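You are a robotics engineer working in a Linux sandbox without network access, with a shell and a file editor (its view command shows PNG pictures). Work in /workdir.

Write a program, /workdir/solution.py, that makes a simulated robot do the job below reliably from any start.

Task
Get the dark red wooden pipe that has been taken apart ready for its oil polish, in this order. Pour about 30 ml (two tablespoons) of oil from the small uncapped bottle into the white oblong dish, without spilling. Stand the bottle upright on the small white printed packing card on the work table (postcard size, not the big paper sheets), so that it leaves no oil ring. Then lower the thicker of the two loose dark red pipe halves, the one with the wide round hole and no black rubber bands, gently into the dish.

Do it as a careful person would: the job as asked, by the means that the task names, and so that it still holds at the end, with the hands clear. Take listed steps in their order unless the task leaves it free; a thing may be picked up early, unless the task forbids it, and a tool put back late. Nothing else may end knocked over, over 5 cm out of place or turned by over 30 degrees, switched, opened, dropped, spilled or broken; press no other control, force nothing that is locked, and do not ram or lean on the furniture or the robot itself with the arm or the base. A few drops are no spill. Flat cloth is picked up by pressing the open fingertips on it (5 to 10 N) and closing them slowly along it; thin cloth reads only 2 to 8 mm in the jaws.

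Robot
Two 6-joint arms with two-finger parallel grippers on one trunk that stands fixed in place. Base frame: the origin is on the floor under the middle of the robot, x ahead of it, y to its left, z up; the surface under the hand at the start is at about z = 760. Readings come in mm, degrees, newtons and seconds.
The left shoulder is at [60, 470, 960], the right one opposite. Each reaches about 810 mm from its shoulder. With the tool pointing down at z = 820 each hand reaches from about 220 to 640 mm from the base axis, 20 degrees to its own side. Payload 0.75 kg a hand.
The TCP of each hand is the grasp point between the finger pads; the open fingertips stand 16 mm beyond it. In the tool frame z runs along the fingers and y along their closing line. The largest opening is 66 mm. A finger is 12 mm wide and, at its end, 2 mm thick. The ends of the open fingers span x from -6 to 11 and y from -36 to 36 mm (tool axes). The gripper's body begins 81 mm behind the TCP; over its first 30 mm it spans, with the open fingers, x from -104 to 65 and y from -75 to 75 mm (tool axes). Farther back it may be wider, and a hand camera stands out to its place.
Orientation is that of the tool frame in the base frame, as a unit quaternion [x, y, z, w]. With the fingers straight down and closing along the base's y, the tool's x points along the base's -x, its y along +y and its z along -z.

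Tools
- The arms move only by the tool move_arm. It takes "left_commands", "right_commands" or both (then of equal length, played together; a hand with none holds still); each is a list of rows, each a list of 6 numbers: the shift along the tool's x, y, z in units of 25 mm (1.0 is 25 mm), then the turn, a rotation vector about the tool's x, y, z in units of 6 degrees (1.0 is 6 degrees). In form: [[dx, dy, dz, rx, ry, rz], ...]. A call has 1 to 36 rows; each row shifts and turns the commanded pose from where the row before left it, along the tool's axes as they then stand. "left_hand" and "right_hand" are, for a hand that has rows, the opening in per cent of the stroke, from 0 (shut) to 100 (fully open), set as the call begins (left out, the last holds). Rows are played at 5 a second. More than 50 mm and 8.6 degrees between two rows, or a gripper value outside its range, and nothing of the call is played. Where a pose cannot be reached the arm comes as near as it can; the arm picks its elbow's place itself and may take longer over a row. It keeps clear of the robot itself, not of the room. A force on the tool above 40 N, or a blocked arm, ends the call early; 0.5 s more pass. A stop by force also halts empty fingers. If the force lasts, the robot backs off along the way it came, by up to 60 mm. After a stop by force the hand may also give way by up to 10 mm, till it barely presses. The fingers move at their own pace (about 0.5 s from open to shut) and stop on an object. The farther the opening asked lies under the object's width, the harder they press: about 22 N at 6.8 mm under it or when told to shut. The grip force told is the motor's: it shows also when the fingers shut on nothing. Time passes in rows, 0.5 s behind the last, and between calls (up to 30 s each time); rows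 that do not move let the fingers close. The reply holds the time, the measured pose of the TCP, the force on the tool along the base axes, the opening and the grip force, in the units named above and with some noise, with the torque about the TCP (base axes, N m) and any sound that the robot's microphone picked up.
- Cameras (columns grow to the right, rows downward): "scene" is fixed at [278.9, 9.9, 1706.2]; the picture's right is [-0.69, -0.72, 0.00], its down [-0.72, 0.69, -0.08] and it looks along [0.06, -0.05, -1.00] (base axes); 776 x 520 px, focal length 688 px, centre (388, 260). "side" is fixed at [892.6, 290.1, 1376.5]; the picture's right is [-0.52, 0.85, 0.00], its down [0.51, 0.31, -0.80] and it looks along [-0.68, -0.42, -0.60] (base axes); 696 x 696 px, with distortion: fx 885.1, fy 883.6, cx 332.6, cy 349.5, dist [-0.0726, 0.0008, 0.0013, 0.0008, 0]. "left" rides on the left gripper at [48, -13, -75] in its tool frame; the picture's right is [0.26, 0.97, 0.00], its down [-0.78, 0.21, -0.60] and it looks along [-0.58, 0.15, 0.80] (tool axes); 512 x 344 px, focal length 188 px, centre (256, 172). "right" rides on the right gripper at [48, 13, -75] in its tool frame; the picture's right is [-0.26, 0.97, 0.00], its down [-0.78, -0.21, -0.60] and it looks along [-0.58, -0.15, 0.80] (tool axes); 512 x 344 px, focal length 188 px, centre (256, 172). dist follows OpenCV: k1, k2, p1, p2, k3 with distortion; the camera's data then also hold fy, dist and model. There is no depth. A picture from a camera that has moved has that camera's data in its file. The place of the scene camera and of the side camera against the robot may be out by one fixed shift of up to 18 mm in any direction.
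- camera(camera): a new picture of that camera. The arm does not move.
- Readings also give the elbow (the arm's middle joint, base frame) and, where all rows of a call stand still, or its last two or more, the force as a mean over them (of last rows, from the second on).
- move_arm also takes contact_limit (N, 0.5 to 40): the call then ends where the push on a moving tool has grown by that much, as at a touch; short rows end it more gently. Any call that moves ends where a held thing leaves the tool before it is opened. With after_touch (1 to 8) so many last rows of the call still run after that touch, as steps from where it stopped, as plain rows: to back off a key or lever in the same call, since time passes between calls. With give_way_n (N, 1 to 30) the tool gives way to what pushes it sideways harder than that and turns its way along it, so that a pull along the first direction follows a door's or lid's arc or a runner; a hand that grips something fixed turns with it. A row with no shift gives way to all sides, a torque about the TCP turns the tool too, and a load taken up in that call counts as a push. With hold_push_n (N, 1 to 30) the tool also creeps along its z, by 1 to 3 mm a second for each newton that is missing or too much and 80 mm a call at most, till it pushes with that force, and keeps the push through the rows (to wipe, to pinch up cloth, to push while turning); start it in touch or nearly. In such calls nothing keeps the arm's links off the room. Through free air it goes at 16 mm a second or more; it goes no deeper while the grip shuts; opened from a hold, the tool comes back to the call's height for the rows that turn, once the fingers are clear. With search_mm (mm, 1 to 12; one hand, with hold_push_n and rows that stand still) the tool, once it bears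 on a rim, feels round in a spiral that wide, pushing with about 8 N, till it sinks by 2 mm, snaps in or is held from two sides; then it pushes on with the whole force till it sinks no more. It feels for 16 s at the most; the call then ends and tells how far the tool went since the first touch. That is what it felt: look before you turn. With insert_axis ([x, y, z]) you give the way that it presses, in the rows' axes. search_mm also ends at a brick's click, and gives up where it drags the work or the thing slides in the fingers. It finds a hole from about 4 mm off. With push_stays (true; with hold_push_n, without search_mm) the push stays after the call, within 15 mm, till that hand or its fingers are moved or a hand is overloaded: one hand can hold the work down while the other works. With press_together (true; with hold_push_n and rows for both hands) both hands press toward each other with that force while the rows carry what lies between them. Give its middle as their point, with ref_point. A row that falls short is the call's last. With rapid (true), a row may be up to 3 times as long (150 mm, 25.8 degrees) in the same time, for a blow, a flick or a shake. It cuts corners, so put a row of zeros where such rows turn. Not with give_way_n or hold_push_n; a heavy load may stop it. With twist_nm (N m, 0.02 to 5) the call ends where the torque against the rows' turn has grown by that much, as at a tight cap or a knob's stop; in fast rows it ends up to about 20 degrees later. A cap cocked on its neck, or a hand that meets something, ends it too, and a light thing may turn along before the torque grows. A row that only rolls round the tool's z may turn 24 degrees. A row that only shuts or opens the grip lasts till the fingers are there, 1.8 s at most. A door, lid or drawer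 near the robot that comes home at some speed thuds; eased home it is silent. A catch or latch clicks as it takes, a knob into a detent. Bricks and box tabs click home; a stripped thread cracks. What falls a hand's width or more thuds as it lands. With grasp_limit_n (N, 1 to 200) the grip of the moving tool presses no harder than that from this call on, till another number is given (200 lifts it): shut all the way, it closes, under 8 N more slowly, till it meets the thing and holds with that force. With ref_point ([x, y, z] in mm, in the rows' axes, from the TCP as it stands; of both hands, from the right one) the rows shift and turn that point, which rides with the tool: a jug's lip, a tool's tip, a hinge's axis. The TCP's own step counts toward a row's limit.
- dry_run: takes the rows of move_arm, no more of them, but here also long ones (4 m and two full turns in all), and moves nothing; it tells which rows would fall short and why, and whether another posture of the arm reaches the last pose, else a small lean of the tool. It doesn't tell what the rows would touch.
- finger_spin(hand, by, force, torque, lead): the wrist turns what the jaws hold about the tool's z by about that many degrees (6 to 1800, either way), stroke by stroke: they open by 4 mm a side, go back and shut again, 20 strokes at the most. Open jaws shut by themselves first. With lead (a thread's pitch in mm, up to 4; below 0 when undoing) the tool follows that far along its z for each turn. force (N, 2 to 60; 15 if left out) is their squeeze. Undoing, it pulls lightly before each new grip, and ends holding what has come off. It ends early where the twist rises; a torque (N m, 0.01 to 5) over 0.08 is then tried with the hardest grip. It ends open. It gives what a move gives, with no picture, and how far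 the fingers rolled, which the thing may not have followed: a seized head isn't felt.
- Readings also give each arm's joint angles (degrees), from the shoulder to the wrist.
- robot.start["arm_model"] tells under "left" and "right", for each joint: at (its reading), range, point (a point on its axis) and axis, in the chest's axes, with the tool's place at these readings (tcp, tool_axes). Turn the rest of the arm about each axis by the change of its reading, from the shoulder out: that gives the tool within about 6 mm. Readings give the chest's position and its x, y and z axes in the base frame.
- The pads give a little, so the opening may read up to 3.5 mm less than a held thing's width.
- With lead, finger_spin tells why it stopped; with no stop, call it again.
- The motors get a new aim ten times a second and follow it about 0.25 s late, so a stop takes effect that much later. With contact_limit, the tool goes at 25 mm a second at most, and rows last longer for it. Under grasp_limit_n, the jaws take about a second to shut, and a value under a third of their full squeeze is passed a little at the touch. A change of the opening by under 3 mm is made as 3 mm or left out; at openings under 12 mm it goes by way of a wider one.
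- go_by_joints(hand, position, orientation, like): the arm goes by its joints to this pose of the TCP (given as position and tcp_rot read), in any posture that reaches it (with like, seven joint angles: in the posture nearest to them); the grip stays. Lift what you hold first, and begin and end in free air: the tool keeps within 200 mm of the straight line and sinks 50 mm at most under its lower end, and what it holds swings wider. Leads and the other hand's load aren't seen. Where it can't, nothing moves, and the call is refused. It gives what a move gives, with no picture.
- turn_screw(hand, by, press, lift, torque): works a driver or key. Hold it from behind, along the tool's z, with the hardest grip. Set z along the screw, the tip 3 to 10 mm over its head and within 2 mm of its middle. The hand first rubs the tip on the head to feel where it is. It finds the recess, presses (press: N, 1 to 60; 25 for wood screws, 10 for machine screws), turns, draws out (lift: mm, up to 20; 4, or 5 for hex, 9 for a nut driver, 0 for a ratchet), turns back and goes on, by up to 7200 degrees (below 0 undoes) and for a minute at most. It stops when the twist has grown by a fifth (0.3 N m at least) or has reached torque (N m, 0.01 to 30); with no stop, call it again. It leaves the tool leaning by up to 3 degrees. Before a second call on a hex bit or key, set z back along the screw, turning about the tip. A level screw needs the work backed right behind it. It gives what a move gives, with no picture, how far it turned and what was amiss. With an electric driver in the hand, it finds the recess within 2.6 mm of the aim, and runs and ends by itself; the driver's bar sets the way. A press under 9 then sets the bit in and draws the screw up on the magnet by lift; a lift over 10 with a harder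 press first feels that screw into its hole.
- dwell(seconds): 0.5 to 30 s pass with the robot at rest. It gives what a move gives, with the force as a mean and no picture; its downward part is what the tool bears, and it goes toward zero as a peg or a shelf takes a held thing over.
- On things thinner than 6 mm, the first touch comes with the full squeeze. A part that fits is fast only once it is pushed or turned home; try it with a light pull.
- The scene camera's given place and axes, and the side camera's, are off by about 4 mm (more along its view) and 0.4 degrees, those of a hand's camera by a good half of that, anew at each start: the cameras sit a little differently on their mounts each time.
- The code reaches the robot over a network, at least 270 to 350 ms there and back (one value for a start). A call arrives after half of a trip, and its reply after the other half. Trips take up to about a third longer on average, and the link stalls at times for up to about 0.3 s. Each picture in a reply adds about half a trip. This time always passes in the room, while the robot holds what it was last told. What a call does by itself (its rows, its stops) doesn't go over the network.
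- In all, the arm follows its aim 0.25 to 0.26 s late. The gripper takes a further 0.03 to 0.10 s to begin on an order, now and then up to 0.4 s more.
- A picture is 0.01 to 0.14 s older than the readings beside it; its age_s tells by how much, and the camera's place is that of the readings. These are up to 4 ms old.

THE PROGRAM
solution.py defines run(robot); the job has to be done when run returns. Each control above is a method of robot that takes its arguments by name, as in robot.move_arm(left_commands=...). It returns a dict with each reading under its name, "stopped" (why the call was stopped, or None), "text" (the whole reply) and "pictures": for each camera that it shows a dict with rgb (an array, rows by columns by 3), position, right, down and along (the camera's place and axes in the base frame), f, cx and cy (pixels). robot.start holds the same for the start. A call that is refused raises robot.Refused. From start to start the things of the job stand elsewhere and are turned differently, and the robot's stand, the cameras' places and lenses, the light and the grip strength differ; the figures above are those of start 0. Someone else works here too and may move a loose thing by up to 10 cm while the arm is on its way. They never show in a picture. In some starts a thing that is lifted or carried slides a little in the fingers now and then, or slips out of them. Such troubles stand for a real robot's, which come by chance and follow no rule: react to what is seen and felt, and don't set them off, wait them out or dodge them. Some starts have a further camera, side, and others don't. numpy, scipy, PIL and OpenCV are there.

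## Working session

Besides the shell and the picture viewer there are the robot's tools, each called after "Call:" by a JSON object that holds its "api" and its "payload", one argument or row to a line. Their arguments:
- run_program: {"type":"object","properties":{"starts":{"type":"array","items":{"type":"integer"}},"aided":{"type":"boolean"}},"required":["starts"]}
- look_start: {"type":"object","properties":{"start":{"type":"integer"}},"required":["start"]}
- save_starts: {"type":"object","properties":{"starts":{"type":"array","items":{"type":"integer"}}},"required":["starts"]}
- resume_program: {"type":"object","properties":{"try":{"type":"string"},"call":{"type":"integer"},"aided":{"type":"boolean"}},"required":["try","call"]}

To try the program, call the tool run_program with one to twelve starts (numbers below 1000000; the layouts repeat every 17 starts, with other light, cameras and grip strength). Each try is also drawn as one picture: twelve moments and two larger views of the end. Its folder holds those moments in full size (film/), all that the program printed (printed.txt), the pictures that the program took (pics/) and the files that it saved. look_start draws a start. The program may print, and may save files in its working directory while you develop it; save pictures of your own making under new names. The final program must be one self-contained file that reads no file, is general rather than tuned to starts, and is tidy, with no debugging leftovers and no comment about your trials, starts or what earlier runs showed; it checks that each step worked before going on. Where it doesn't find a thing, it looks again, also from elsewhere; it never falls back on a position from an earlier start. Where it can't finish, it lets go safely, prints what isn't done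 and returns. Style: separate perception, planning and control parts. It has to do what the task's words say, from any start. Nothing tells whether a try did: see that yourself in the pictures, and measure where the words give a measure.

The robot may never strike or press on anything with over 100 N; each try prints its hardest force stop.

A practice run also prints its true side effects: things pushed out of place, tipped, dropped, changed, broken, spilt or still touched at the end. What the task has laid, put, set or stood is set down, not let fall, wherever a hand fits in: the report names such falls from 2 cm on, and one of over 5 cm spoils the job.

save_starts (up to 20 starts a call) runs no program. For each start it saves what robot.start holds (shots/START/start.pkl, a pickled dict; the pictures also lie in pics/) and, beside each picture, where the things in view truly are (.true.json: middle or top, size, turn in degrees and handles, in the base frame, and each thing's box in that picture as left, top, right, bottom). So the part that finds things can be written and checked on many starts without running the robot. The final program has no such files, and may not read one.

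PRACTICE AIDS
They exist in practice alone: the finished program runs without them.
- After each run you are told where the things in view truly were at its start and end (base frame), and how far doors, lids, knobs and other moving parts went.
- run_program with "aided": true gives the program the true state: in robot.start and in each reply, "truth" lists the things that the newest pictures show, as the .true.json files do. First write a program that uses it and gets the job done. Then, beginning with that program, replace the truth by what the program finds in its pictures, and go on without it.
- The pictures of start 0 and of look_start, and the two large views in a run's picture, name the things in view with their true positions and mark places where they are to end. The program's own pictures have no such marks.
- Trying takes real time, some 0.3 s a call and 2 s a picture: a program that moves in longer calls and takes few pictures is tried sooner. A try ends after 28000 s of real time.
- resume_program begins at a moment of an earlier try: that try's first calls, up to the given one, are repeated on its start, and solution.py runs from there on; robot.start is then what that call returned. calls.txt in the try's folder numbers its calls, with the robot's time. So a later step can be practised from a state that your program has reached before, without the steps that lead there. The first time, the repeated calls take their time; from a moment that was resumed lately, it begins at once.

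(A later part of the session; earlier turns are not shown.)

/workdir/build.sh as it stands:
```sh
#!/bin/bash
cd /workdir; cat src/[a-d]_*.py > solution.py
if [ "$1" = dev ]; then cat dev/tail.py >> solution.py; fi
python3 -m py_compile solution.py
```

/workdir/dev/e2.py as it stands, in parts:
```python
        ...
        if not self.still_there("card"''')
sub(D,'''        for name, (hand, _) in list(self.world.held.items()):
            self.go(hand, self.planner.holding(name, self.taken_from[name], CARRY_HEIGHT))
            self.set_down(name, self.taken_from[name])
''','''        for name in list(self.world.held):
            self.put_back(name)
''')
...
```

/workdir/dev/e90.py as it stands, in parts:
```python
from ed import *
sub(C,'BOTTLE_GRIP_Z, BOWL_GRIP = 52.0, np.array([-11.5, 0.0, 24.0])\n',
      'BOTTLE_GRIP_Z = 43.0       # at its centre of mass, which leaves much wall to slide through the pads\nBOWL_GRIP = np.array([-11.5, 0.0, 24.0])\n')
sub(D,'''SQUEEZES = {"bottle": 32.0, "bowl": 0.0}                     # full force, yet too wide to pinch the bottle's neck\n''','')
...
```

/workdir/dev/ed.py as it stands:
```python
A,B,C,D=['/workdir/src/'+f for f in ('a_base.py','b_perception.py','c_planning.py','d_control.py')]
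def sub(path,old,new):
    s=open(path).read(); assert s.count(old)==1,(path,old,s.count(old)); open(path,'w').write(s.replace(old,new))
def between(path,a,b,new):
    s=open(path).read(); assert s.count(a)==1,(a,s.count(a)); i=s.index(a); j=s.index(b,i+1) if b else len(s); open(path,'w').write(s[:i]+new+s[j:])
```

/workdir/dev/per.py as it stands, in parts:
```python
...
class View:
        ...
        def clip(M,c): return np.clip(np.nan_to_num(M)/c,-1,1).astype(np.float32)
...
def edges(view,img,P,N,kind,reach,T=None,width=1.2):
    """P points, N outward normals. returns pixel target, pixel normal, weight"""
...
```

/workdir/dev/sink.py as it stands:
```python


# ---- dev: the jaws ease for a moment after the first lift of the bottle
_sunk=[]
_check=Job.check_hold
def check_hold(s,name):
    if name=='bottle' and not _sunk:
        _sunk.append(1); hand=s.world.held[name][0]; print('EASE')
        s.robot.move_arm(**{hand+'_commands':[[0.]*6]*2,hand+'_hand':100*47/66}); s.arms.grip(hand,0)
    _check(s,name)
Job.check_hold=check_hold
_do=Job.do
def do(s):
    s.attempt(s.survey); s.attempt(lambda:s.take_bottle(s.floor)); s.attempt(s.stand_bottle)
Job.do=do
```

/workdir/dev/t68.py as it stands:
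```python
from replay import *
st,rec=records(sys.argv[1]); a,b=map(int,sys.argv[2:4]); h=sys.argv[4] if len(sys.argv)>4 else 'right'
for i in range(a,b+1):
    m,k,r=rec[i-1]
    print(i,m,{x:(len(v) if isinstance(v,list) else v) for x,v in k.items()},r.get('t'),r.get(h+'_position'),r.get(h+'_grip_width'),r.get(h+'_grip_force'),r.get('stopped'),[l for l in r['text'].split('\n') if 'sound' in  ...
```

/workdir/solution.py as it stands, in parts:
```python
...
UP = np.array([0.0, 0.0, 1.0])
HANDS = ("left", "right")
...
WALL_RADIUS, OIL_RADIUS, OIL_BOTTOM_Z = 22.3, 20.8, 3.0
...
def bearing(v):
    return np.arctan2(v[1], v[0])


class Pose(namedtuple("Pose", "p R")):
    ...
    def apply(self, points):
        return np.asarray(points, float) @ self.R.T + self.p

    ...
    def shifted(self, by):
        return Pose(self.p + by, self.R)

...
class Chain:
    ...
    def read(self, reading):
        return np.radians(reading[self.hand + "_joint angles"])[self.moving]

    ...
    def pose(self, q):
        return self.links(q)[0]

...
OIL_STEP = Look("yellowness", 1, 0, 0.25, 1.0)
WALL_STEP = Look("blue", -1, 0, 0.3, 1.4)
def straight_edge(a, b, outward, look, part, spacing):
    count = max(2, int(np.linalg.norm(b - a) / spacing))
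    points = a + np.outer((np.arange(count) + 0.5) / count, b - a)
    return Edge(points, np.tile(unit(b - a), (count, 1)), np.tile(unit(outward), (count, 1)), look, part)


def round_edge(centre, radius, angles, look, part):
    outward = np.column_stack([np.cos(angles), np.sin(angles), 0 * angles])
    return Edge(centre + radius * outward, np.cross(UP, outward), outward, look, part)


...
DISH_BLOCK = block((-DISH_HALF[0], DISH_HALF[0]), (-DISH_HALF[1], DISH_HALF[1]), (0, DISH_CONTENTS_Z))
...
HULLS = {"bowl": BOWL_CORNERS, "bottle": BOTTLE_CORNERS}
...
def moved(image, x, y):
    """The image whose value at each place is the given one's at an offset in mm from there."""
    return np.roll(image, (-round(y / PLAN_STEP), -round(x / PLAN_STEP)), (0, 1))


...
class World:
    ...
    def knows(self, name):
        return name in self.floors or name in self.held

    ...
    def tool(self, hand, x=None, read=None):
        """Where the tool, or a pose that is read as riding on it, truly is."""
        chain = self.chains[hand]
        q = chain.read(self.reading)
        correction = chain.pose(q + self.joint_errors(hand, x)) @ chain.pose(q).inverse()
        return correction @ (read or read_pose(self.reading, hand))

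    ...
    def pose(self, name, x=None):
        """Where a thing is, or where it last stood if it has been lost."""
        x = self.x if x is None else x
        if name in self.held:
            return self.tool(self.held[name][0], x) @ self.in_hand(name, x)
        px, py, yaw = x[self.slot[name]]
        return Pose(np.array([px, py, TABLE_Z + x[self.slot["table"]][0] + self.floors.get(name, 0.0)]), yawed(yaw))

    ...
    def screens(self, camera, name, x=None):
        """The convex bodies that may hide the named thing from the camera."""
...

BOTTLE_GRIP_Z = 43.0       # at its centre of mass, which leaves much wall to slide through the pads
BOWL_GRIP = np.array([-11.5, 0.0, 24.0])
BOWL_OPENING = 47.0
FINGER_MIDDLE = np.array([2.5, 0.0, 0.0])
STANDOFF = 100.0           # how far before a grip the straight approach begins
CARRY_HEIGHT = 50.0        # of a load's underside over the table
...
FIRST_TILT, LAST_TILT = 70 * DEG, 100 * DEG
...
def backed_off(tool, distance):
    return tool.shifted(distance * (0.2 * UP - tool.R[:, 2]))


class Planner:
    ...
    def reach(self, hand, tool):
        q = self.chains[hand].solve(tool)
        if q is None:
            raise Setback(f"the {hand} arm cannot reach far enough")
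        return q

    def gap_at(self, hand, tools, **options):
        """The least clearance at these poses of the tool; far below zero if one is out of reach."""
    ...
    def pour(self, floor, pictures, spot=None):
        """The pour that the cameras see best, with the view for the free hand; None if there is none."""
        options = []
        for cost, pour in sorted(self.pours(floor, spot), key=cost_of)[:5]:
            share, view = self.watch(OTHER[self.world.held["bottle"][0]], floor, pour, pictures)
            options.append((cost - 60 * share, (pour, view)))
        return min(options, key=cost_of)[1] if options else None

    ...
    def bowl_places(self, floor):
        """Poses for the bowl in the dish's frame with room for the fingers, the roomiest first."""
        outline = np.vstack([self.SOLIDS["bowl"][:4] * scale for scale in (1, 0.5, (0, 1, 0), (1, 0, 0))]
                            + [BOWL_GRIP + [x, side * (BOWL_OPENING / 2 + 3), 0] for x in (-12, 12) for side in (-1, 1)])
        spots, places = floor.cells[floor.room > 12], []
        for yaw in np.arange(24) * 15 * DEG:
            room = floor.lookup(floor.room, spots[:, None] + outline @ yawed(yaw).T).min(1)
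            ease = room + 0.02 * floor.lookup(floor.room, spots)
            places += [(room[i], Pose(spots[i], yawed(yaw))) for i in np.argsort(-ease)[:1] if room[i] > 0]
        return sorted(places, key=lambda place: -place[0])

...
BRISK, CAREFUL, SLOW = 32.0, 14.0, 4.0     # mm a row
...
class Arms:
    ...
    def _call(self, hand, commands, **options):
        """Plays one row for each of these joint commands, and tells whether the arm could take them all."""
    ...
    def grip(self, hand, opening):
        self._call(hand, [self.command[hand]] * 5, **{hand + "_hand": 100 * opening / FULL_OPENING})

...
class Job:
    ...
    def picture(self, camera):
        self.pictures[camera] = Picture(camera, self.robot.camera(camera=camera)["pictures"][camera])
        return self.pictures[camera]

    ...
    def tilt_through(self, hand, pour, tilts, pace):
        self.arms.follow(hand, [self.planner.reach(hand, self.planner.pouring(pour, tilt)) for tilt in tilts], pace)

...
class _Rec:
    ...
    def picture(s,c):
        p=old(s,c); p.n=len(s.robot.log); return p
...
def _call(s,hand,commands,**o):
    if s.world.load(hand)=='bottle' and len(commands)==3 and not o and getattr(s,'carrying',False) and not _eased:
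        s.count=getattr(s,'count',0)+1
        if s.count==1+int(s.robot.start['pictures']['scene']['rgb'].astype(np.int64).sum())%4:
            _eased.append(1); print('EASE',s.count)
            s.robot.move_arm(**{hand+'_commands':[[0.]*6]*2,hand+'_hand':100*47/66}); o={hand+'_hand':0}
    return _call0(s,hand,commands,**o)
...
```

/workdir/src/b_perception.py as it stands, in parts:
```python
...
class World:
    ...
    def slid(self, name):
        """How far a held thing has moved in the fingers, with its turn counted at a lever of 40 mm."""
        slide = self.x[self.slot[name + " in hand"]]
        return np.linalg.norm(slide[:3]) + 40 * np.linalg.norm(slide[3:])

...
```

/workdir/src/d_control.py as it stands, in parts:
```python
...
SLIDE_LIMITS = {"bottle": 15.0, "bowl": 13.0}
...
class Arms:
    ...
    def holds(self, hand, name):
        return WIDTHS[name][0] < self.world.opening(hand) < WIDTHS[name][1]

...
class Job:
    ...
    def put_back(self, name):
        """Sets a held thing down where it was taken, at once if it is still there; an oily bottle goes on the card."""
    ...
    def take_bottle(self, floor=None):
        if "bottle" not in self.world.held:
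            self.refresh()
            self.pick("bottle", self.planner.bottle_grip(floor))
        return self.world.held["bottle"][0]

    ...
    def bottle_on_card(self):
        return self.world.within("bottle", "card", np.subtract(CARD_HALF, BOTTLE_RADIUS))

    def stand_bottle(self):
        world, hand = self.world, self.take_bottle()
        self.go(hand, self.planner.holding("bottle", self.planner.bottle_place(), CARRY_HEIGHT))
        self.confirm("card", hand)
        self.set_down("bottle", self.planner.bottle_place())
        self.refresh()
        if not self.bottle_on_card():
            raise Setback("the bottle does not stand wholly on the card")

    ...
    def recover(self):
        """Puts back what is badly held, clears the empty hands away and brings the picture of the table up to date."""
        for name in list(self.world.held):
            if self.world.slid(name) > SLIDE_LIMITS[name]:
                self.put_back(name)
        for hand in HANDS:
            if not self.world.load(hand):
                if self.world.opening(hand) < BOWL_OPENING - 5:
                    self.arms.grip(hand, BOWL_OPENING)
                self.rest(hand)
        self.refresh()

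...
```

```bash
cd /workdir/dev; python3 t68.py 038_start390 29 36 | cut -c1-200; grep "^follow: #\|^grip\|^follow: [0-9] r" ../runs/038_start390/dbg.txt | sed -n '/^grip/,$p' | head -6 | cut -c1-150; for s in 389 392 395 396 397 398; do echo == $s;  python3 t68.py 038_start$s 36 48 | grep "right_commands" | cut -c1-130; done
```

```text
29 move_arm {'right_commands': 3} 62.2 [339.6, -100.6, 802.1] 66.0 0.1 None [] []
30 move_arm {'right_commands': 5, 'right_hand': 0.0} 64.2 [340.0, -99.9, 801.5] 43.7 32.1 None [] []
31 camera {'camera': 'right'} None None None None None [] ['right']
32 move_arm {'right_commands': 8} 68.6 [337.1, -98.5, 854.4] 0.0 25.8 stopped in row 8 (right hand): the held thing left the tool; the commanded pose is now the measured one [] []
33 move_arm {'right_commands': 5, 'right_hand': 71.21212121212122} 70.8 [337.1, -98.5, 854.3] 46.8 0.2 None [] []
34 move_arm {'right_commands': 13} 74.4 [300.7, -177.4, 926.4] 46.8 0.1 None [] []
35 move_arm {'right_commands': 20} 79.5 [343.5, -397.3, 1057.5] 46.8 0.0 None [] []
36 camera {'camera': 'scene'} None None None None None [] ['scene']
grip: right 0 w=43.7 g=32.1
follow: #31 bottle True slide=[ 0.6 -1.6  0. ] [-0.  -0.2  0. ]
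grip: right 47.0 w=46.8 g=0.2
follow: 5 r t=74.4 p=[ 299.7 -182.2  164.7] lack=[ 0.6 -0.4 -1.3] 0.6d q=[ 38.  -5. 149. -50. -31.  31.] F=[11.3, 8.5, -9.3] w=46.8
follow: 1 r t=79.5 p=[ 339.4 -399.5  296. ] lack=[0.6 0.  4.1] 0.8d q=[ 14. -13. 105.   1.  88.  -0.] F=[0.7, 1.9, -8.9] w=46.8
follow: 1 r t=104.0 p=[ 353.1 -123.1  280.9] lack=[0.  1.  1.5] 0.6d q=[50. 12. 78. -0. 80.  0.] F=[-10.1, -13.7, -6.3] w=46.8
== 389
38 move_arm {'right_commands': 3} 81.8 [359.1, -68.9, 857.9] 43.5 25.3 None [] []
39 move_arm {'right_commands': 3} 83.3 [382.9, -38.5, 857.1] 43.5 24.8 None [] []
40 move_arm {'right_commands': 3} 84.7 [400.5, -7.8, 855.7] 43.5 25.0 None [] []
41 move_arm {'right_commands': 2, 'right_hand': 71.21212121212122} 86.4 [401.5, -7.9, 854.7] 47.4 0.0 None [] []
42 move_arm {'right_commands': 3, 'right_hand': 0} 87.8 [414.7, 22.3, 856.8] 0.0 18.8 None [] []
44 move_arm {'right_commands': 5, 'right_hand': 71.21212121212122} 93.8 [415.7, 23.2, 857.2] 46.8 0.0 None [] []
45 move_arm {'right_commands': 12} 97.1 [368.5, -49.3, 927.7] 46.8 0.1 None [] []
46 move_arm {'right_commands': 18} 101.7 [336.9, -403.9, 1059.7] 46.8 0.0 None [] []
== 392
38 move_arm {'right_commands': 3} 82.3 [363.2, -43.7, 863.3] 42.8 30.6 None [] []
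39 move_arm {'right_commands': 3} 83.8 [375.4, -10.2, 862.1] 42.8 30.7 None [] []
40 move_arm {'right_commands': 2, 'right_hand': 71.21212121212122} 85.5 [375.9, -10.4, 862.0] 46.8 0.2 None [] []
41 move_arm {'right_commands': 3, 'right_hand': 0} 87.0 [385.5, 24.5, 862.4] 0.0 24.3 None [] []
43 move_arm {'right_commands': 5, 'right_hand': 71.21212121212122} 93.8 [385.1, 26.1, 862.7] 46.8 0.0 None [] []
44 move_arm {'right_commands': 12} 97.1 [337.1, -45.9, 932.8] 46.8 0.0 None [] []
45 move_arm {'right_commands': 18} 101.7 [339.4, -397.3, 1056.5] 46.8 0.1 None [] []
== 395
38 move_arm {'right_commands': 3} 81.2 [349.9, -128.6, 864.1] 42.9 33.2 None [] []
39 move_arm {'right_commands': 3} 82.7 [382.1, -102.2, 866.1] 42.9 32.6 None [] []
40 move_arm {'right_commands': 3} 84.0 [407.0, -74.9, 866.6] 42.9 32.9 None [] []
41 move_arm {'right_commands': 2, 'right_hand': 71.21212121212122} 85.5 [407.8, -75.1, 865.6] 46.9 0.1 None [] []
42 move_arm {'right_commands': 3, 'right_hand': 0} 87.5 [426.5, -45.4, 870.1] 0.0 25.8 None [] []
45 move_arm {'right_commands': 5, 'right_hand': 71.21212121212122} 97.4 [427.4, -44.2, 870.6] 46.7 0.1 None [] []
46 move_arm {'right_commands': 14} 101.1 [388.2, -122.7, 935.7] 46.7 0.1 None [] []
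47 move_arm {'right_commands': 20} 106.2 [335.6, -393.3, 1058.6] 46.7 0.1 None [] []
== 396
38 move_arm {'right_commands': 3} 81.3 [373.0, -123.4, 868.3] 43.5 33.0 None [] []
39 move_arm {'right_commands': 3} 82.8 [396.5, -92.0, 867.3] 43.5 32.6 None [] []
40 move_arm {'right_commands': 3} 84.3 [414.8, -61.7, 866.3] 43.5 32.8 None [] []
41 move_arm {'right_commands': 2, 'right_hand': 71.21212121212122} 85.5 [415.6, -60.2, 866.4] 47.5 0.1 None [] []
42 move_arm {'right_commands': 3, 'right_hand': 0} 87.0 [429.1, -29.3, 868.0] 0.0 25.7 None [] []
45 move_arm {'right_commands': 5, 'right_hand': 71.21212121212122} 97.4 [430.3, -28.0, 867.3] 46.8 0.1 None [] []
46 move_arm {'right_commands': 12} 100.9 [378.8, -98.9, 933.9] 46.8 0.0 None [] []
47 move_arm {'right_commands': 18} 105.6 [343.7, -393.4, 1057.4] 46.8 0.0 None [] []
== 397
38 move_arm {'right_commands': 3} 78.6 [329.8, -120.4, 858.8] 43.2 32.9 None [] []
39 move_arm {'right_commands': 3} 80.0 [361.8, -90.7, 859.9] 43.2 32.9 None [] []
40 move_arm {'right_commands': 2, 'right_hand': 71.21212121212122} 81.7 [361.7, -90.4, 859.6] 47.4 0.0 None [] []
41 move_arm {'right_commands': 3, 'right_hand': 0} 83.6 [386.8, -57.1, 867.8] 18.2 29.5 None [] []
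42 move_arm {'right_commands': 3} 85.1 [373.6, -75.6, 868.3] 18.2 29.0 None [] []
43 move_arm {'right_commands': 3} 86.5 [355.7, -95.8, 882.0] 18.2 27.7 None [] []
44 move_arm {'right_commands': 3} 88.0 [333.3, -116.0, 893.8] 18.2 28.2 None [] []
45 move_arm {'right_commands': 3} 89.5 [306.9, -139.6, 901.6] 18.2 28.4 None [] []
46 move_arm {'right_commands': 2} 90.7 [298.6, -147.3, 904.7] 18.2 28.4 None [] []
== 398
38 move_arm {'right_commands': 3} 79.2 [404.7, -14.6, 864.6] 43.0 32.7 None [] []
39 move_arm {'right_commands': 2, 'right_hand': 71.21212121212122} 80.8 [404.8, -14.1, 864.6] 46.9 0.1 None [] []
40 move_arm {'right_commands': 3, 'right_hand': 0} 82.2 [422.2, 14.9, 868.1] 20.2 32.8 None [] []
41 move_arm {'right_commands': 3} 83.8 [416.1, 4.1, 867.9] 20.0 33.0 None [] []
42 move_arm {'right_commands': 3} 85.2 [407.2, -13.4, 872.6] 20.0 32.6 None [] []
43 move_arm {'right_commands': 3} 86.6 [399.7, -29.6, 888.5] 20.0 32.7 None [] []
44 move_arm {'right_commands': 3} 88.0 [387.8, -46.9, 900.1] 20.0 33.5 None [] []
45 move_arm {'right_commands': 1} 89.0 [387.5, -47.3, 900.1] 20.0 33.8 None [] []
48 move_arm {'right_commands': 8} 97.0 [389.6, -49.5, 894.1] 20.0 33.0 None [] []
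```

```bash
cd /workdir/dev && cat > e94.py <<'EOF'
from ed import *
sub(C,'BOTTLE_GRIP_Z = 43.0       # at its centre of mass, which leaves much wall to slide through the pads\nBOWL_GRIP = np.array([-11.5, 0.0, 24.0])\n','BOTTLE_GRIP_Z, BOWL_GRIP = 52.0, np.array([-11.5, 0.0, 24.0])\n')
EOF
python3 e94.py; cd .. && ./build.sh dev && cat dev/sink.py >> solution.py
```

```text
(no output)
```

Call:
{"api": "run_program", "payload": {
  "starts": [389,390,392,394,395,398],
  "aided": true
}}

```text
start 389: the program ran to its end; ended at 160 s after 82 calls; force stops 0; side effects: none; picture: runs/039_start389/film.png
truly, at the start (base frame, mm): bottle of mineral oil middle [328.0, -99.0, 821.0], turned 62.0 degrees; oblong dish middle [426.0, 106.0, 768.0], turned -87.0 degrees; packing card middle [439.0, -102.0, 761.0], turned 100.0 degrees; padauk pipe bowl middle [302.0, 130.0, 777.0], turned 68.0 degrees; pat of beeswax middle [417.0, 24.0, 768.0], turned -125.0 degrees; padauk pipe stem middle [449.0, 73.0, 775.0], turned 86.0 degrees; lid middle [490.0, -250.0, 767.0], turned -90.0 degrees; blue polishing cloth middle [477.0, 131.0, 772.0], its own corners [[447.0, 150.0, 767.0], [458.0, 103.0, 770.0], [503.0, 113.0, 764.0], [497.0, 160.0, 767.0]], 94% lying open; paper towel middle [665.0, 35.0, 760.0], its own corners [[525.0, 285.0, 761.0], [525.0, -215.0, 762.0], [805.0, -215.0, 763.0], [805.0, 285.0, 760.0]], 100% lying open; rubber ring middle [709.0, -14.0, 762.0]
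truly, at the end (base frame, mm): bottle of mineral oil middle [441.0, -101.0, 823.0], turned 44.0 degrees; oblong dish middle [426.0, 106.0, 768.0], turned -87.0 degrees; packing card middle [439.0, -102.0, 761.0], turned 100.0 degrees; padauk pipe bowl middle [302.0, 130.0, 777.0], turned 68.0 degrees; lid middle [490.0, -250.0, 767.0], turned -90.0 degrees; blue polishing cloth middle [477.0, 131.0, 772.0], its own corners [[447.0, 150.0, 767.0], [458.0, 103.0, 770.0], [503.0, 113.0, 764.0], [497.0, 160.0, 767.0]], 94% lying open; bloodwood pipe stem middle [629.0, 237.0, 794.0], turned -27.0 degrees; bloodwood pipe bowl middle [629.0, 237.0, 778.0], turned -27.0 degrees; bar of buffing compound middle [670.0, -390.0, 771.0], turned -76.0 degrees
EASE
Trying again, as the bottle slid down to its neck.
The job is done.

start 390: the program ran to its end; ended at 153 s after 79 calls; force stops 0; side effects: none; picture: runs/039_start390/film.png
truly, at the start (base frame, mm): bottle of mineral oil middle [338.0, -104.0, 821.0], turned 23.0 degrees; oblong dish middle [435.0, 110.0, 768.0], turned -90.0 degrees; packing card middle [457.0, -107.0, 761.0], turned -57.0 degrees; padauk pipe bowl middle [302.0, 181.0, 777.0], turned -102.0 degrees; blue polishing cloth middle [487.0, 132.0, 772.0], its own corners [[458.0, 153.0, 767.0], [467.0, 105.0, 770.0], [513.0, 113.0, 764.0], [508.0, 161.0, 767.0]], 94% lying open; padauk pipe stem middle [457.0, 75.0, 775.0], turned 84.0 degrees; pat of beeswax middle [422.0, 28.0, 768.0], turned -127.0 degrees; bloodwood pipe stem middle [629.0, 237.0, 794.0], turned -27.0 degrees; bloodwood pipe bowl middle [629.0, 237.0, 778.0], turned -27.0 degrees; walnut pipe stem middle [691.0, 213.0, 795.0], turned -35.0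 degrees; lid middle [490.0, -250.0, 767.0], turned -90.0 degrees; walnut pipe bowl middle [691.0, 213.0, 779.0], turned -35.0 degrees; paper towel middle [665.0, 35.0, 760.0], its own corners [[525.0, 285.0, 761.0], [525.0, -215.0, 762.0], [805.0, -215.0, 763.0], [805.0, 285.0, 760.0]], 100% lying open; order list middle [706.0, 268.0, 761.0], its own corners [[560.0, 367.0, 760.0], [574.0, 152.0, 761.0], [852.0, 169.0, 760.0], [838.0, 385.0, 760.0]], 100% lying open; maple pipe stem middle [736.0, 194.0, 794.0], turned -28.0 degrees; rubber ring middle [736.0, 177.0, 785.0]
truly, at the end (base frame, mm): bottle of mineral oil middle [457.0, -106.0, 823.0], turned 3.0 degrees; oblong dish middle [435.0, 110.0, 768.0], turned -90.0 degrees; packing card middle [457.0, -107.0, 761.0], turned -57.0 degrees; padauk pipe bowl middle [302.0, 181.0, 777.0], turned -102.0 degrees; lid middle [490.0, -250.0, 767.0], turned -90.0 degrees; blue polishing cloth middle [487.0, 132.0, 772.0], its own corners [[458.0, 153.0, 767.0], [467.0, 105.0, 770.0], [513.0, 113.0, 764.0], [508.0, 161.0, 767.0]], 94% lying open; bloodwood pipe stem middle [629.0, 237.0, 794.0], turned -27.0 degrees; bar of buffing compound middle [670.0, -390.0, 771.0], turned -76.0 degrees; bloodwood pipe bowl middle [629.0, 237.0, 778.0], turned -27.0 degrees; yellow rag middle [651.0, -536.0, 762.0], its own corners [[581.0, -483.0, 762.0], [596.0, -604.0, 761.0], [717.0, -585.0, 765.0], [698.0, -467.0, 763.0]], 95% lying open
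EASE
Trying again, as the bottle slid down to its neck.
The job is done.

start 392: the program ran to its end; ended at 156 s after 78 calls; force stops 0; side effects: none; picture: runs/039_start392/film.png
truly, at the start (base frame, mm): bottle of mineral oil middle [348.0, -78.0, 821.0], turned -72.0 degrees; oblong dish middle [402.0, 112.0, 768.0], turned -90.0 degrees; packing card middle [455.0, -76.0, 761.0], turned 2.0 degrees; padauk pipe bowl middle [310.0, 90.0, 777.0], turned -90.0 degrees; pat of beeswax middle [389.0, 30.0, 768.0], turned -128.0 degrees; blue polishing cloth middle [454.0, 134.0, 772.0], its own corners [[425.0, 155.0, 767.0], [434.0, 107.0, 770.0], [480.0, 115.0, 764.0], [475.0, 163.0, 767.0]], 93% lying open; padauk pipe stem middle [424.0, 77.0, 775.0], turned 83.0 degrees; lid middle [490.0, -250.0, 767.0], turned -90.0 degrees; bloodwood pipe stem middle [629.0, 237.0, 794.0], turned -27.0 degrees; bloodwood pipe bowl middle [629.0, 237.0, 778.0], turned -27.0 degrees; walnut pipe stem middle [691.0, 213.0, 795.0], turned -35.0 degrees; walnut pipe bowl middle [691.0, 213.0, 779.0], turned -35.0 degrees; paper towel middle [665.0, 35.0, 760.0], its own corners [[525.0, 285.0, 761.0], [525.0, -215.0, 762.0], [805.0, -215.0, 763.0], [805.0, 285.0, 760.0]], 100% lying open; order list middle [706.0, 268.0, 761.0], its own corners [[560.0, 367.0, 760.0], [574.0, 152.0, 761.0], [852.0, 170.0, 760.0], [838.0, 385.0, 760.0]], 100% lying open; maple pipe stem middle [736.0, 195.0, 794.0], turned -28.0 degrees; lid middle [685.0, -275.0, 780.0], turned -78.0 degrees
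truly, at the end (base frame, mm): bottle of mineral oil middle [454.0, -76.0, 823.0], turned -80.0 degrees; oblong dish middle [402.0, 112.0, 768.0], turned -90.0 degrees; packing card middle [455.0, -76.0, 761.0], turned 3.0 degrees; padauk pipe bowl middle [310.0, 90.0, 777.0], turned -90.0 degrees; lid middle [490.0, -250.0, 767.0], turned -90.0 degrees; blue polishing cloth middle [454.0, 134.0, 772.0], its own corners [[425.0, 155.0, 767.0], [434.0, 107.0, 770.0], [480.0, 115.0, 764.0], [475.0, 163.0, 767.0]], 93% lying open; bloodwood pipe stem middle [629.0, 237.0, 794.0], turned -27.0 degrees; padauk pipe stem middle [424.0, 77.0, 775.0], turned 83.0 degrees; bar of buffing compound middle [670.0, -390.0, 771.0], turned -76.0 degrees; bloodwood pipe bowl middle [629.0, 237.0, 778.0], turned -27.0 degrees
EASE
Trying again, as the bottle slid down to its neck.
The job is done.

start 394: the program ran to its end; ended at 145 s after 78 calls; force stops 0; side effects: none; picture: runs/039_start394/film.png
truly, at the start (base frame, mm): bottle of mineral oil middle [395.0, -150.0, 821.0], turned -90.0 degrees; oblong dish middle [485.0, 60.0, 768.0], turned -90.0 degrees; packing card middle [515.0, -160.0, 761.0], turned -90.0 degrees; padauk pipe bowl middle [360.0, 40.0, 777.0], turned -90.0 degrees; padauk pipe stem middle [507.0, 25.0, 775.0], turned 84.0 degrees; pat of beeswax middle [472.0, -22.0, 768.0], turned -127.0 degrees; blue polishing cloth middle [537.0, 82.0, 772.0], its own corners [[508.0, 103.0, 767.0], [517.0, 55.0, 770.0], [563.0, 63.0, 764.0], [558.0, 111.0, 767.0]], 94% lying open; lid middle [540.0, -300.0, 767.0], turned -90.0 degrees; bloodwood pipe stem middle [679.0, 187.0, 794.0], turned -27.0 degrees; rubber ring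 middle [680.0, 170.0, 785.0]; bloodwood pipe bowl middle [679.0, 187.0, 778.0], turned -27.0 degrees; lid middle [735.0, -325.0, 780.0], turned -78.0 degrees; paper towel middle [715.0, -15.0, 760.0], its own corners [[575.0, 235.0, 761.0], [575.0, -265.0, 762.0], [855.0, -265.0, 763.0], [855.0, 235.0, 760.0]], 100% lying open; tin of paste wax middle [735.0, -325.0, 770.0], turned -78.0 degrees; walnut pipe stem middle [741.0, 163.0, 795.0], turned -35.0 degrees; rubber ring middle [740.0, 147.0, 785.0]
truly, at the end (base frame, mm): bottle of mineral oil middle [518.0, -159.0, 823.0], turned -101.0 degrees; oblong dish middle [485.0, 60.0, 768.0], turned -90.0 degrees; packing card middle [515.0, -160.0, 761.0], turned -90.0 degrees; padauk pipe bowl middle [360.0, 40.0, 777.0], turned -90.0 degrees; lid middle [540.0, -300.0, 767.0], turned -90.0 degrees
EASE
Trying again, as the bottle slid down to its neck.
The job is done.

start 395: the program ran to its end; ended at 155 s after 83 calls; force stops 0; side effects: none; picture: runs/039_start395/film.png
truly, at the start (base frame, mm): bottle of mineral oil middle [295.0, -150.0, 821.0], turned -90.0 degrees; oblong dish middle [385.0, 60.0, 768.0], turned -90.0 degrees; packing card middle [415.0, -160.0, 761.0], turned -90.0 degrees; padauk pipe bowl middle [260.0, 40.0, 777.0], turned -90.0 degrees; blue polishing cloth middle [437.0, 82.0, 772.0], its own corners [[408.0, 103.0, 767.0], [417.0, 55.0, 770.0], [463.0, 63.0, 764.0], [458.0, 111.0, 767.0]], 94% lying open; padauk pipe stem middle [407.0, 26.0, 775.0], turned 84.0 degrees; pat of beeswax middle [372.0, -22.0, 768.0], turned -127.0 degrees; bloodwood pipe stem middle [579.0, 187.0, 794.0], turned -27.0 degrees; bloodwood pipe bowl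 middle [579.0, 187.0, 778.0], turned -27.0 degrees; walnut pipe stem middle [641.0, 163.0, 795.0], turned -35.0 degrees; walnut pipe bowl middle [641.0, 163.0, 779.0], turned -35.0 degrees; paper towel middle [615.0, -15.0, 760.0], its own corners [[475.0, 235.0, 761.0], [475.0, -265.0, 762.0], [755.0, -265.0, 763.0], [755.0, 235.0, 760.0]], 100% lying open; lid middle [440.0, -300.0, 767.0], turned -90.0 degrees; maple pipe stem middle [686.0, 145.0, 794.0], turned -28.0 degrees; order list middle [656.0, 218.0, 761.0], its own corners [[510.0, 317.0, 760.0], [524.0, 102.0, 761.0], [802.0, 120.0, 760.0], [788.0, 335.0, 760.0]], 100% lying open; maple pipe bowl middle [686.0, 145.0, 778.0], turned -28.0 degrees
truly, at the end (base frame, mm): bottle of mineral oil middle [416.0, -160.0, 823.0], turned -146.0 degrees; oblong dish middle [385.0, 60.0, 768.0], turned -90.0 degrees; packing card middle [415.0, -160.0, 761.0], turned -90.0 degrees; padauk pipe bowl middle [260.0, 40.0, 777.0], turned -90.0 degrees; lid middle [440.0, -300.0, 767.0], turned -90.0 degrees; bar of buffing compound middle [620.0, -440.0, 771.0], turned -76.0 degrees; lid middle [635.0, -325.0, 780.0], turned -78.0 degrees; bloodwood pipe stem middle [579.0, 187.0, 794.0], turned -27.0 degrees; tin of paste wax middle [635.0, -325.0, 770.0], turned -78.0 degrees; bloodwood pipe bowl middle [579.0, 187.0, 778.0], turned -27.0 degrees; left eye shield of the buffer middle [752.0, -450.0, 954.0], turned to -0.0 degrees (shut 0.0, open 95.0); yellow rag middle [601.0, -586.0, 762.0], its own corners [[531.0, -532.0, 762.0], [546.0, -654.0, 761.0], [667.0, -635.0, 765.0], [649.0, -517.0, 763.0]], 95% lying open; oak pipe stem middle [665.0, 425.0, 776.0], turned 7.0 degrees; blue polishing cloth middle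 [437.0, 82.0, 772.0], its own corners [[408.0, 103.0, 767.0], [417.0, 55.0, 770.0], [463.0, 63.0, 764.0], [458.0, 111.0, 767.0]], 94% lying open; oak pipe bowl middle [677.0, 475.0, 782.0], turned 3.0 degrees
truly, parts that move: left eye shield of the buffer turns from 0 (shut) to 95 (open) degrees: -0 at the start, -0 to -0 on the way, -0 at the end
EASE
Trying again, as the bottle slid down to its neck.
The job is done.

start 398: the program ran to its end; ended at 149 s after 80 calls; force stops 0; side effects: none; picture: runs/039_start398/film.png
truly, at the start (base frame, mm): bottle of mineral oil middle [384.0, -52.0, 821.0], turned 130.0 degrees; oblong dish middle [485.0, 60.0, 768.0], turned -90.0 degrees; packing card middle [482.0, -154.0, 761.0], turned -17.0 degrees; padauk pipe bowl middle [358.0, 128.0, 777.0], turned 108.0 degrees; blue polishing cloth middle [537.0, 82.0, 772.0], its own corners [[508.0, 103.0, 767.0], [517.0, 55.0, 770.0], [563.0, 63.0, 764.0], [558.0, 111.0, 767.0]], 94% lying open; padauk pipe stem middle [507.0, 26.0, 775.0], turned 84.0 degrees; pat of beeswax middle [472.0, -22.0, 768.0], turned -127.0 degrees; bloodwood pipe stem middle [679.0, 187.0, 794.0], turned -27.0 degrees; rubber ring middle [680.0, 170.0, 785.0]; bloodwood pipe bowl middle [679.0, 187.0, 778.0], turned -27.0 degrees
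truly, at the end (base frame, mm): bottle of mineral oil middle [483.0, -154.0, 823.0], turned 123.0 degrees; oblong dish middle [485.0, 60.0, 768.0], turned -90.0 degrees; packing card middle [482.0, -154.0, 761.0], turned -17.0 degrees; padauk pipe bowl middle [358.0, 128.0, 777.0], turned 108.0 degrees; lid middle [540.0, -300.0, 767.0], turned -90.0 degrees
EASE
Trying again, as the bottle slid down to its neck.
The job is done.
```

```bash
cd /workdir/dev && cat > e95.py <<'EOF'
from ed import *
sub(D,'''        for name in list(self.world.held):
            if self.world.slid(name) > SLIDE_LIMITS[name]:
                self.put_back(name)
        for hand in HANDS:
''','''        for name, (hand, _) in list(self.world.held.items()):
            if not self.arms.holds(hand, name):
                self.put_back(name)
        for hand in HANDS:
''')
sub(D,'''    def stand_bottle(self):
        world, hand = self.world, self.take_bottle()
''','''    def stand_bottle(self):
        if "bottle" not in self.world.held and self.bottle_on_card():
            return
        hand = self.take_bottle()
''')
EOF
python3 e95.py; cd ..; sed -n '/    def discover/,$p' src/b_perception.py; sed -n '/def stand_bottle/,/def lower_bowl/p' src/d_control.py; ./build.sh; python3 -m pyflakes solution.py 2>&1 | head; awk 'length>130' solution.py | wc -l; awk 'length>120' solution.py | wc -l
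```

```text
    def discover(self, picture, name):
        """Searches the whole picture for a thing, a flat one also round its last place, and places it if its edges fit."""
        others = self.screens(picture.camera, name) + [self.pose("dish").apply(DISH_BLOCK) for _ in {"dish"} & set(self.floors)]
        last, fits = Sighting(0, *self.x[self.slot[name]]), []
        for sighting in find(name, picture, self.eye(picture), self.table, others)[:3] + [last] * (name in FLAT):
            flip = name in FLAT and np.cos(sighting.yaw - last.yaw) < 0
            self.place(name, sighting.x, sighting.y, sighting.yaw + np.pi * flip, 0.0, 40.0)
            x, cov, hits = self._fit(picture, [name], name in FLAT)
            share = verdict(name, hits[name]) and np.mean(np.concatenate(list(hits[name].values())))
            if share and share > CONVINCING[name] and (name in FLAT or np.mean(hits[name].get(MARKS[name], 0)) > 0.7):
                fits.append((sighting.score + share, x, cov))
        if fits:
            _, self.x, self.cov = max(fits, key=lambda fit: fit[0])
        else:
            self.forget(name)
        return bool(fits)


class DishFloor:
    """The dish's floor as a grid in the dish's frame: what lies on it, and how far the oil has spread."""

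    STEP, PAD = 2.0, 30.0
    WET_TINT = 0.07
    TAKEN_SHARE = 0.35     # of the floor that things hide from above, the part that oil can reach

    def __init__(self, world, picture):
        self.world = world
        xs, ys = (np.arange(-half - self.PAD + 1, half + self.PAD, self.STEP) for half in DISH_FLOOR_HALF)
        self.cells = np.stack(np.broadcast_arrays(xs[None], ys[:, None], DISH_FLOOR_Z), -1)
        self.floor = (np.abs(self.cells[..., :2]) < DISH_FLOOR_HALF).all(-1)
        pixels = picture.project(world.eye(picture), world.pose("dish").apply(self.cells))
        light, redness, yellowness = (np.nan_to_num(values - np.nanmedian(values[self.floor]), nan=-1) for values in (
            picture.sample(channel, pixels) for channel in ("light", "redness", "yellowness")))
        odd = (np.hypot(redness, yellowness) > 0.16) | (light < -0.6)
        self.taken = ndimage.binary_dilation(ndimage.binary_opening(odd, np.ones((3, 3))))
        self.room = ndimage.distance_transform_edt(self.floor & ~self.taken) * self.STEP
        self.dry = {}

    def lookup(self, grid, points):
        index = np.rint((points[..., :2] - self.cells[0, 0, :2]) / self.STEP).astype(int)
        return grid[np.clip(index[..., 1], 0, grid.shape[0] - 1), np.clip(index[..., 0], 0, grid.shape[1] - 1)]

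    def in_view(self, picture, eye, screens):
        """The cells of the bare floor that the eye sees past the screens, the rim and the things in the dish."""
        dish = self.world.pose("dish")
        rays = dish.inverse().apply(eye.p) - self.cells
        rays /= rays[..., 2:]
        seen = self.floor & (np.abs(self.cells + (DISH_RIM_Z - DISH_FLOOR_Z) * rays)[..., :2] < DISH_RIM_HALF).all(-1)
        for height in (0, 7, 14, 21):
            seen &= ~self.lookup(self.taken, self.cells + height * rays)
        return seen & (picture.sample(picture.shadow(eye, screens), picture.project(eye, dish.apply(self.cells))) < 0.5)

    def tints(self, picture):
        """How yellow each cell is; NaN where it is hidden, very dark or in a glare."""
        eye = self.world.eye(picture)
        seen = self.in_view(picture, eye, self.world.screens(picture.camera, "dish"))
        pixels = picture.project(eye, self.world.pose("dish").apply(self.cells))
        light, tint = picture.sample("light", pixels), picture.sample("yellowness", pixels)
        if seen.any():
            seen &= (light > np.percentile(light[seen], 80) - 0.6) & (picture.sample("peak", pixels) < 250)
        return np.where(seen, tint, np.nan)

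    def note_dry(self, picture):
        tints = self.tints(picture)
        if np.isfinite(tints).sum() > 200:
            usual = self.dry.get(picture.camera, np.nanmedian(tints))
            self.dry[picture.camera] = usual + cv2.blur(np.nan_to_num(tints - usual), (5, 5))

    def oil(self, pictures, source):
        """The least and the most ml that the pictures allow; where it is hidden, the puddle is taken to be round."""
        votes = np.zeros(self.floor.shape)
        for picture in pictures:
            tints = self.tints(picture) - self.dry.get(picture.camera, np.nan)
            opinion = np.nan_to_num(np.clip((tints - self.WET_TINT) / 0.04, -1, 1))
            votes += np.isfinite(tints) * cv2.blur(opinion, (3, 3))
        order = np.argsort(np.linalg.norm(self.cells[self.floor][:, :2] - source[:2], axis=1))
        votes, taken = votes[self.floor][order], self.taken[self.floor][order]
        fit = np.cumsum(votes)
        hidden = np.cumsum((votes == 0) * np.where(taken, self.TAKEN_SHARE, 1))
        cells = np.sum(votes > 0) + hidden[np.flatnonzero(fit > fit.max() - 4)[[0, -1]]]
        return cells * self.STEP ** 2 * PUDDLE_DEPTH / 1000


class Stream:
    """How much oil has left the bottle, reckoned from its tilts for each tilt at which the flow may have set in.

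    The puddle tells which of these is true, above all while it is small: later it backs up against things.
    """

    ONSETS = np.arange(60, 110, 0.05) * DEG
    LAG = 4.0              # seconds that the oil above the lip takes to run out
    SMALL_PUDDLE = 15.0

    def __init__(self, world, puddle):
        self.world, self.first_puddle = world, puddle
        self.tilt, self.time = 0.0, world.reading["t"]
        self.poured, self.misfit = np.zeros((2, len(self.ONSETS)))

    def _pending(self):
        return np.maximum(0, OIL_PER_TILT * (self.tilt - self.ONSETS) - self.poured)

    def _flow(self, seconds):
        self.poured += self._pending() * (1 - np.exp(-seconds / self.LAG))

    def update(self, least, most):
        """Takes in the tilt that the bottle has had for the last second, and the puddle's size."""
        self._flow(max(0, self.world.reading["t"] - self.time - 1))
        self.tilt, self.time = np.arccos(self.world.pose("bottle").R[2, 2]), self.world.reading["t"]
        self._flow(1)
        puddle = self.first_puddle + self.poured
        unsure = np.clip(puddle - self.SMALL_PUDDLE, 0, self.poured)
        miss = np.maximum(0, np.maximum(least - puddle - 0.3 * unsure, puddle - 0.6 * unsure - most))
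        self.misfit += 3 * np.log1p(miss ** 2)

    def amounts(self):
        """The ml that have run out, and those that stand above the lip."""
        return np.average([self.poured, self._pending()], 1, np.exp(self.misfit.min() - self.misfit))
    def stand_bottle(self):
        if "bottle" not in self.world.held and self.bottle_on_card():
            return
        hand = self.take_bottle()
        self.go(hand, self.planner.holding("bottle", self.planner.bottle_place(), CARRY_HEIGHT))
        self.confirm("card", hand)
        self.set_down("bottle", self.planner.bottle_place())
        self.refresh()
        if not self.bottle_on_card():
            raise Setback("the bottle does not stand wholly on the card")

    def lower_bowl(self):
python3.13: No module named pyflakes
1
17
```

```bash
cd /workdir && grep -n '.\{121,\}' src/*.py
```

```text
src/a_base.py:176:        """The joints (near q) that reach the goal, without rolling the forearm if that will do; None if out of reach."""
src/b_perception.py:97:        foot = round_edge(UP * OIL_BOTTOM_Z, OIL_RADIUS, bearing(eye) + np.linspace(-0.8, 0.8, 12) * half, OIL_STEP, "foot")
src/b_perception.py:101:            edges.append(straight_edge(WALL_RADIUS * out + 6 * UP, WALL_RADIUS * out + 58 * UP, out, WALL_STEP, "wall", 4))
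src/b_perception.py:180:            rises = [smooth - np.take_along_axis(smooth, np.clip(index + way * gap, 0, index[-1]), 1) for way in (-1, 1)]
src/b_perception.py:225:    return sum(moved(ends, a * x, 0) + moved(sides, 48, a * (y + 1)) + moved(sides, -48, a * (y + 1)) for a in (-1, 1)) / 6
src/b_perception.py:488:            bodies += [self.pose(other, x).apply(HULLS[other]) for other in HULLS if other != name and self.knows(other)]
src/b_perception.py:575:        """Looks for a held thing where it was in the hand, then where it may have slid to, which needs a clearer fit."""
src/b_perception.py:596:        """Searches the whole picture for a thing, a flat one also round its last place, and places it if its edges fit."""
src/b_perception.py:597:        others = self.screens(picture.camera, name) + [self.pose("dish").apply(DISH_BLOCK) for _ in {"dish"} & set(self.floors)]
src/c_planning.py:201:        """The best grip with which the bottle can be brought to the card, and be poured on the floor if one is given."""
src/c_planning.py:304:                            + [BOWL_GRIP + [x, side * (BOWL_OPENING / 2 + 3), 0] for x in (-12, 12) for side in (-1, 1)])
src/c_planning.py:319:            gap = self.gap_at(grip.hand, [tool.shifted(1.3 * CARRY_HEIGHT * UP), backed_off(tool, STANDOFF / 2), tool.shifted(20 * UP)],
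src/c_planning.py:322:                merit = room - max(0, 25 - gap) - 0.5 * stretch(self.reach(grip.hand, tool.shifted(1.3 * CARRY_HEIGHT * UP)))
src/d_control.py:52:        """Tells from the jaws' opening whether their load has gone, or is a bottle that they have caught by the neck."""
src/d_control.py:75:        return all(self._call(hand, commands[first:first + rows_a_call]) for first in range(0, len(commands), rows_a_call))
src/d_control.py:242:            near = min(HULLS, key=lambda name: np.linalg.norm(self.world.pose(name).p - self.world.chains[hand].shoulder))
src/d_control.py:390:                self.tilt_through(hand, pour._replace(height=pour.height + 10), np.linspace(FIRST_TILT, 0, 4), 2 * CAREFUL)
```

```bash
cd /workdir/dev && cat > e96.py <<'EOF'
from ed import *
sub(A,'"""The joints (near q) that reach the goal, without rolling the forearm if that will do; None if out of reach."""','"""The joints near q that reach the goal, if possible without rolling the forearm; None if out of reach."""')
sub(B,'''        foot = round_edge(UP * OIL_BOTTOM_Z, OIL_RADIUS, bearing(eye) + np.linspace(-0.8, 0.8, 12) * half, OIL_STEP, "foot")
''','''        near_side = bearing(eye) + np.linspace(-0.8, 0.8, 12) * half
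        foot = round_edge(UP * OIL_BOTTOM_Z, OIL_RADIUS, near_side, OIL_STEP, "foot")
''')
sub(B,'''            edges.append(straight_edge(WALL_RADIUS * out + 6 * UP, WALL_RADIUS * out + 58 * UP, out, WALL_STEP, "wall", 4))
''','''            low, high = (WALL_RADIUS * out + z * UP for z in (6, 58))
            edges.append(straight_edge(low, high, out, WALL_STEP, "wall", 4))
''')
sub(B,'''            rises = [smooth - np.take_along_axis(smooth, np.clip(index + way * gap, 0, index[-1]), 1) for way in (-1, 1)]
''','''            rises = [smooth - np.take_along_axis(smooth, np.clip(index + way * gap, 0, index[-1]), 1)
                     for way in (-1, 1)]
''')
sub(B,'''    return sum(moved(ends, a * x, 0) + moved(sides, 48, a * (y + 1)) + moved(sides, -48, a * (y + 1)) for a in (-1, 1)) / 6
''','''    return sum(moved(ends, a * x, 0) + moved(sides, 48, a * (y + 1)) + moved(sides, -48, a * (y + 1))
               for a in (-1, 1)) / 6
''')
sub(B,'''            bodies += [self.pose(other, x).apply(HULLS[other]) for other in HULLS if other != name and self.knows(other)]
''','''            bodies += [self.pose(other, x).apply(hull) for other, hull in HULLS.items()
                       if other != name and self.knows(other)]
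''')
sub(B,'"""Looks for a held thing where it was in the hand, then where it may have slid to, which needs a clearer fit."""','"""Seeks a held thing where it was in the hand, then where it may have slid to, which needs a clearer fit."""')
sub(B,'"""Searches the whole picture for a thing, a flat one also round its last place, and places it if its edges fit."""','"""Seeks a thing in the whole picture, a flat one also round its last place, and places it if its edges fit."""')
sub(B,'''        others = self.screens(picture.camera, name) + [self.pose("dish").apply(DISH_BLOCK) for _ in {"dish"} & set(self.floors)]
''','''        others = self.screens(picture.camera, name)
        if self.knows("dish"):
            others.append(self.pose("dish").apply(DISH_BLOCK))
''')
sub(C,'"""The best grip with which the bottle can be brought to the card, and be poured on the floor if one is given."""','"""The best grip with which the bottle can reach the card, and can pour on the dish\'s floor if that is given."""')
sub(C,'''        outline = np.vstack([self.SOLIDS["bowl"][:4] * scale for scale in (1, 0.5, (0, 1, 0), (1, 0, 0))]
                            + [BOWL_GRIP + [x, side * (BOWL_OPENING / 2 + 3), 0] for x in (-12, 12) for side in (-1, 1)])
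''','''        base = [self.SOLIDS["bowl"][:4] * scale for scale in (1, 0.5, (0, 1, 0), (1, 0, 0))]
        fingertips = [BOWL_GRIP + [x, side * (BOWL_OPENING / 2 + 3), 0] for x in (-12, 12) for side in (-1, 1)]
        outline = np.vstack(base + fingertips)
''')
sub(C,'''            gap = self.gap_at(grip.hand, [tool.shifted(1.3 * CARRY_HEIGHT * UP), backed_off(tool, STANDOFF / 2), tool.shifted(20 * UP)],
''','''            above = tool.shifted(1.3 * CARRY_HEIGHT * UP)
            gap = self.gap_at(grip.hand, [above, backed_off(tool, STANDOFF / 2), tool.shifted(20 * UP)],
''')
sub(C,'self.reach(grip.hand, tool.shifted(1.3 * CARRY_HEIGHT * UP)))','self.reach(grip.hand, above))')
sub(D,'"""Tells from the jaws\' opening whether their load has gone, or is a bottle that they have caught by the neck."""','"""Tells from the jaws\' opening whether their load has gone, or is a bottle now caught by its neck."""')
sub(D,'''        return all(self._call(hand, commands[first:first + rows_a_call]) for first in range(0, len(commands), rows_a_call))
''','''        return all(self._call(hand, commands[i:i + rows_a_call]) for i in range(0, len(commands), rows_a_call))
''')
sub(D,'''            near = min(HULLS, key=lambda name: np.linalg.norm(self.world.pose(name).p - self.world.chains[hand].shoulder))
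''','''            shoulder = self.world.chains[hand].shoulder
            near = min(HULLS, key=lambda name: np.linalg.norm(self.world.pose(name).p - shoulder))
''')
sub(D,'''                self.tilt_through(hand, pour._replace(height=pour.height + 10), np.linspace(FIRST_TILT, 0, 4), 2 * CAREFUL)
''','''                higher = pour._replace(height=pour.height + 10)
                self.tilt_through(hand, higher, np.linspace(FIRST_TILT, 0, 4), 2 * CAREFUL)
''')
EOF
python3 e96.py; cd ..; grep -n '.\{121,\}' src/*.py; ./build.sh; python3 - <<'EOF'
import ast,re
src=open('/workdir/solution.py').read(); t=ast.parse(src)
names=[]
for n in ast.walk(t):
    if isinstance(n,(ast.FunctionDef,ast.ClassDef)): names.append(n.name)
    if isinstance(n,ast.Name) and isinstance(n.ctx,ast.Store): names.append(n.id)
    if isinstance(n,ast.Attribute) and isinstance(n.ctx,ast.Store): names.append(n.attr)
    if isinstance(n,ast.alias): names.append(n.asname or n.name)
print([x for x in sorted(set(names)) if len(re.findall(r'\b'+re.escape(x)+r'\b',src))<2])
EOF
grep -n "open(\|pickle\|truth\|start [0-9]\|trial\|debug\|TODO" solution.py; ./build.sh dev; cp -r src /tmp/src_040
```

```text
['__matmul__']
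```

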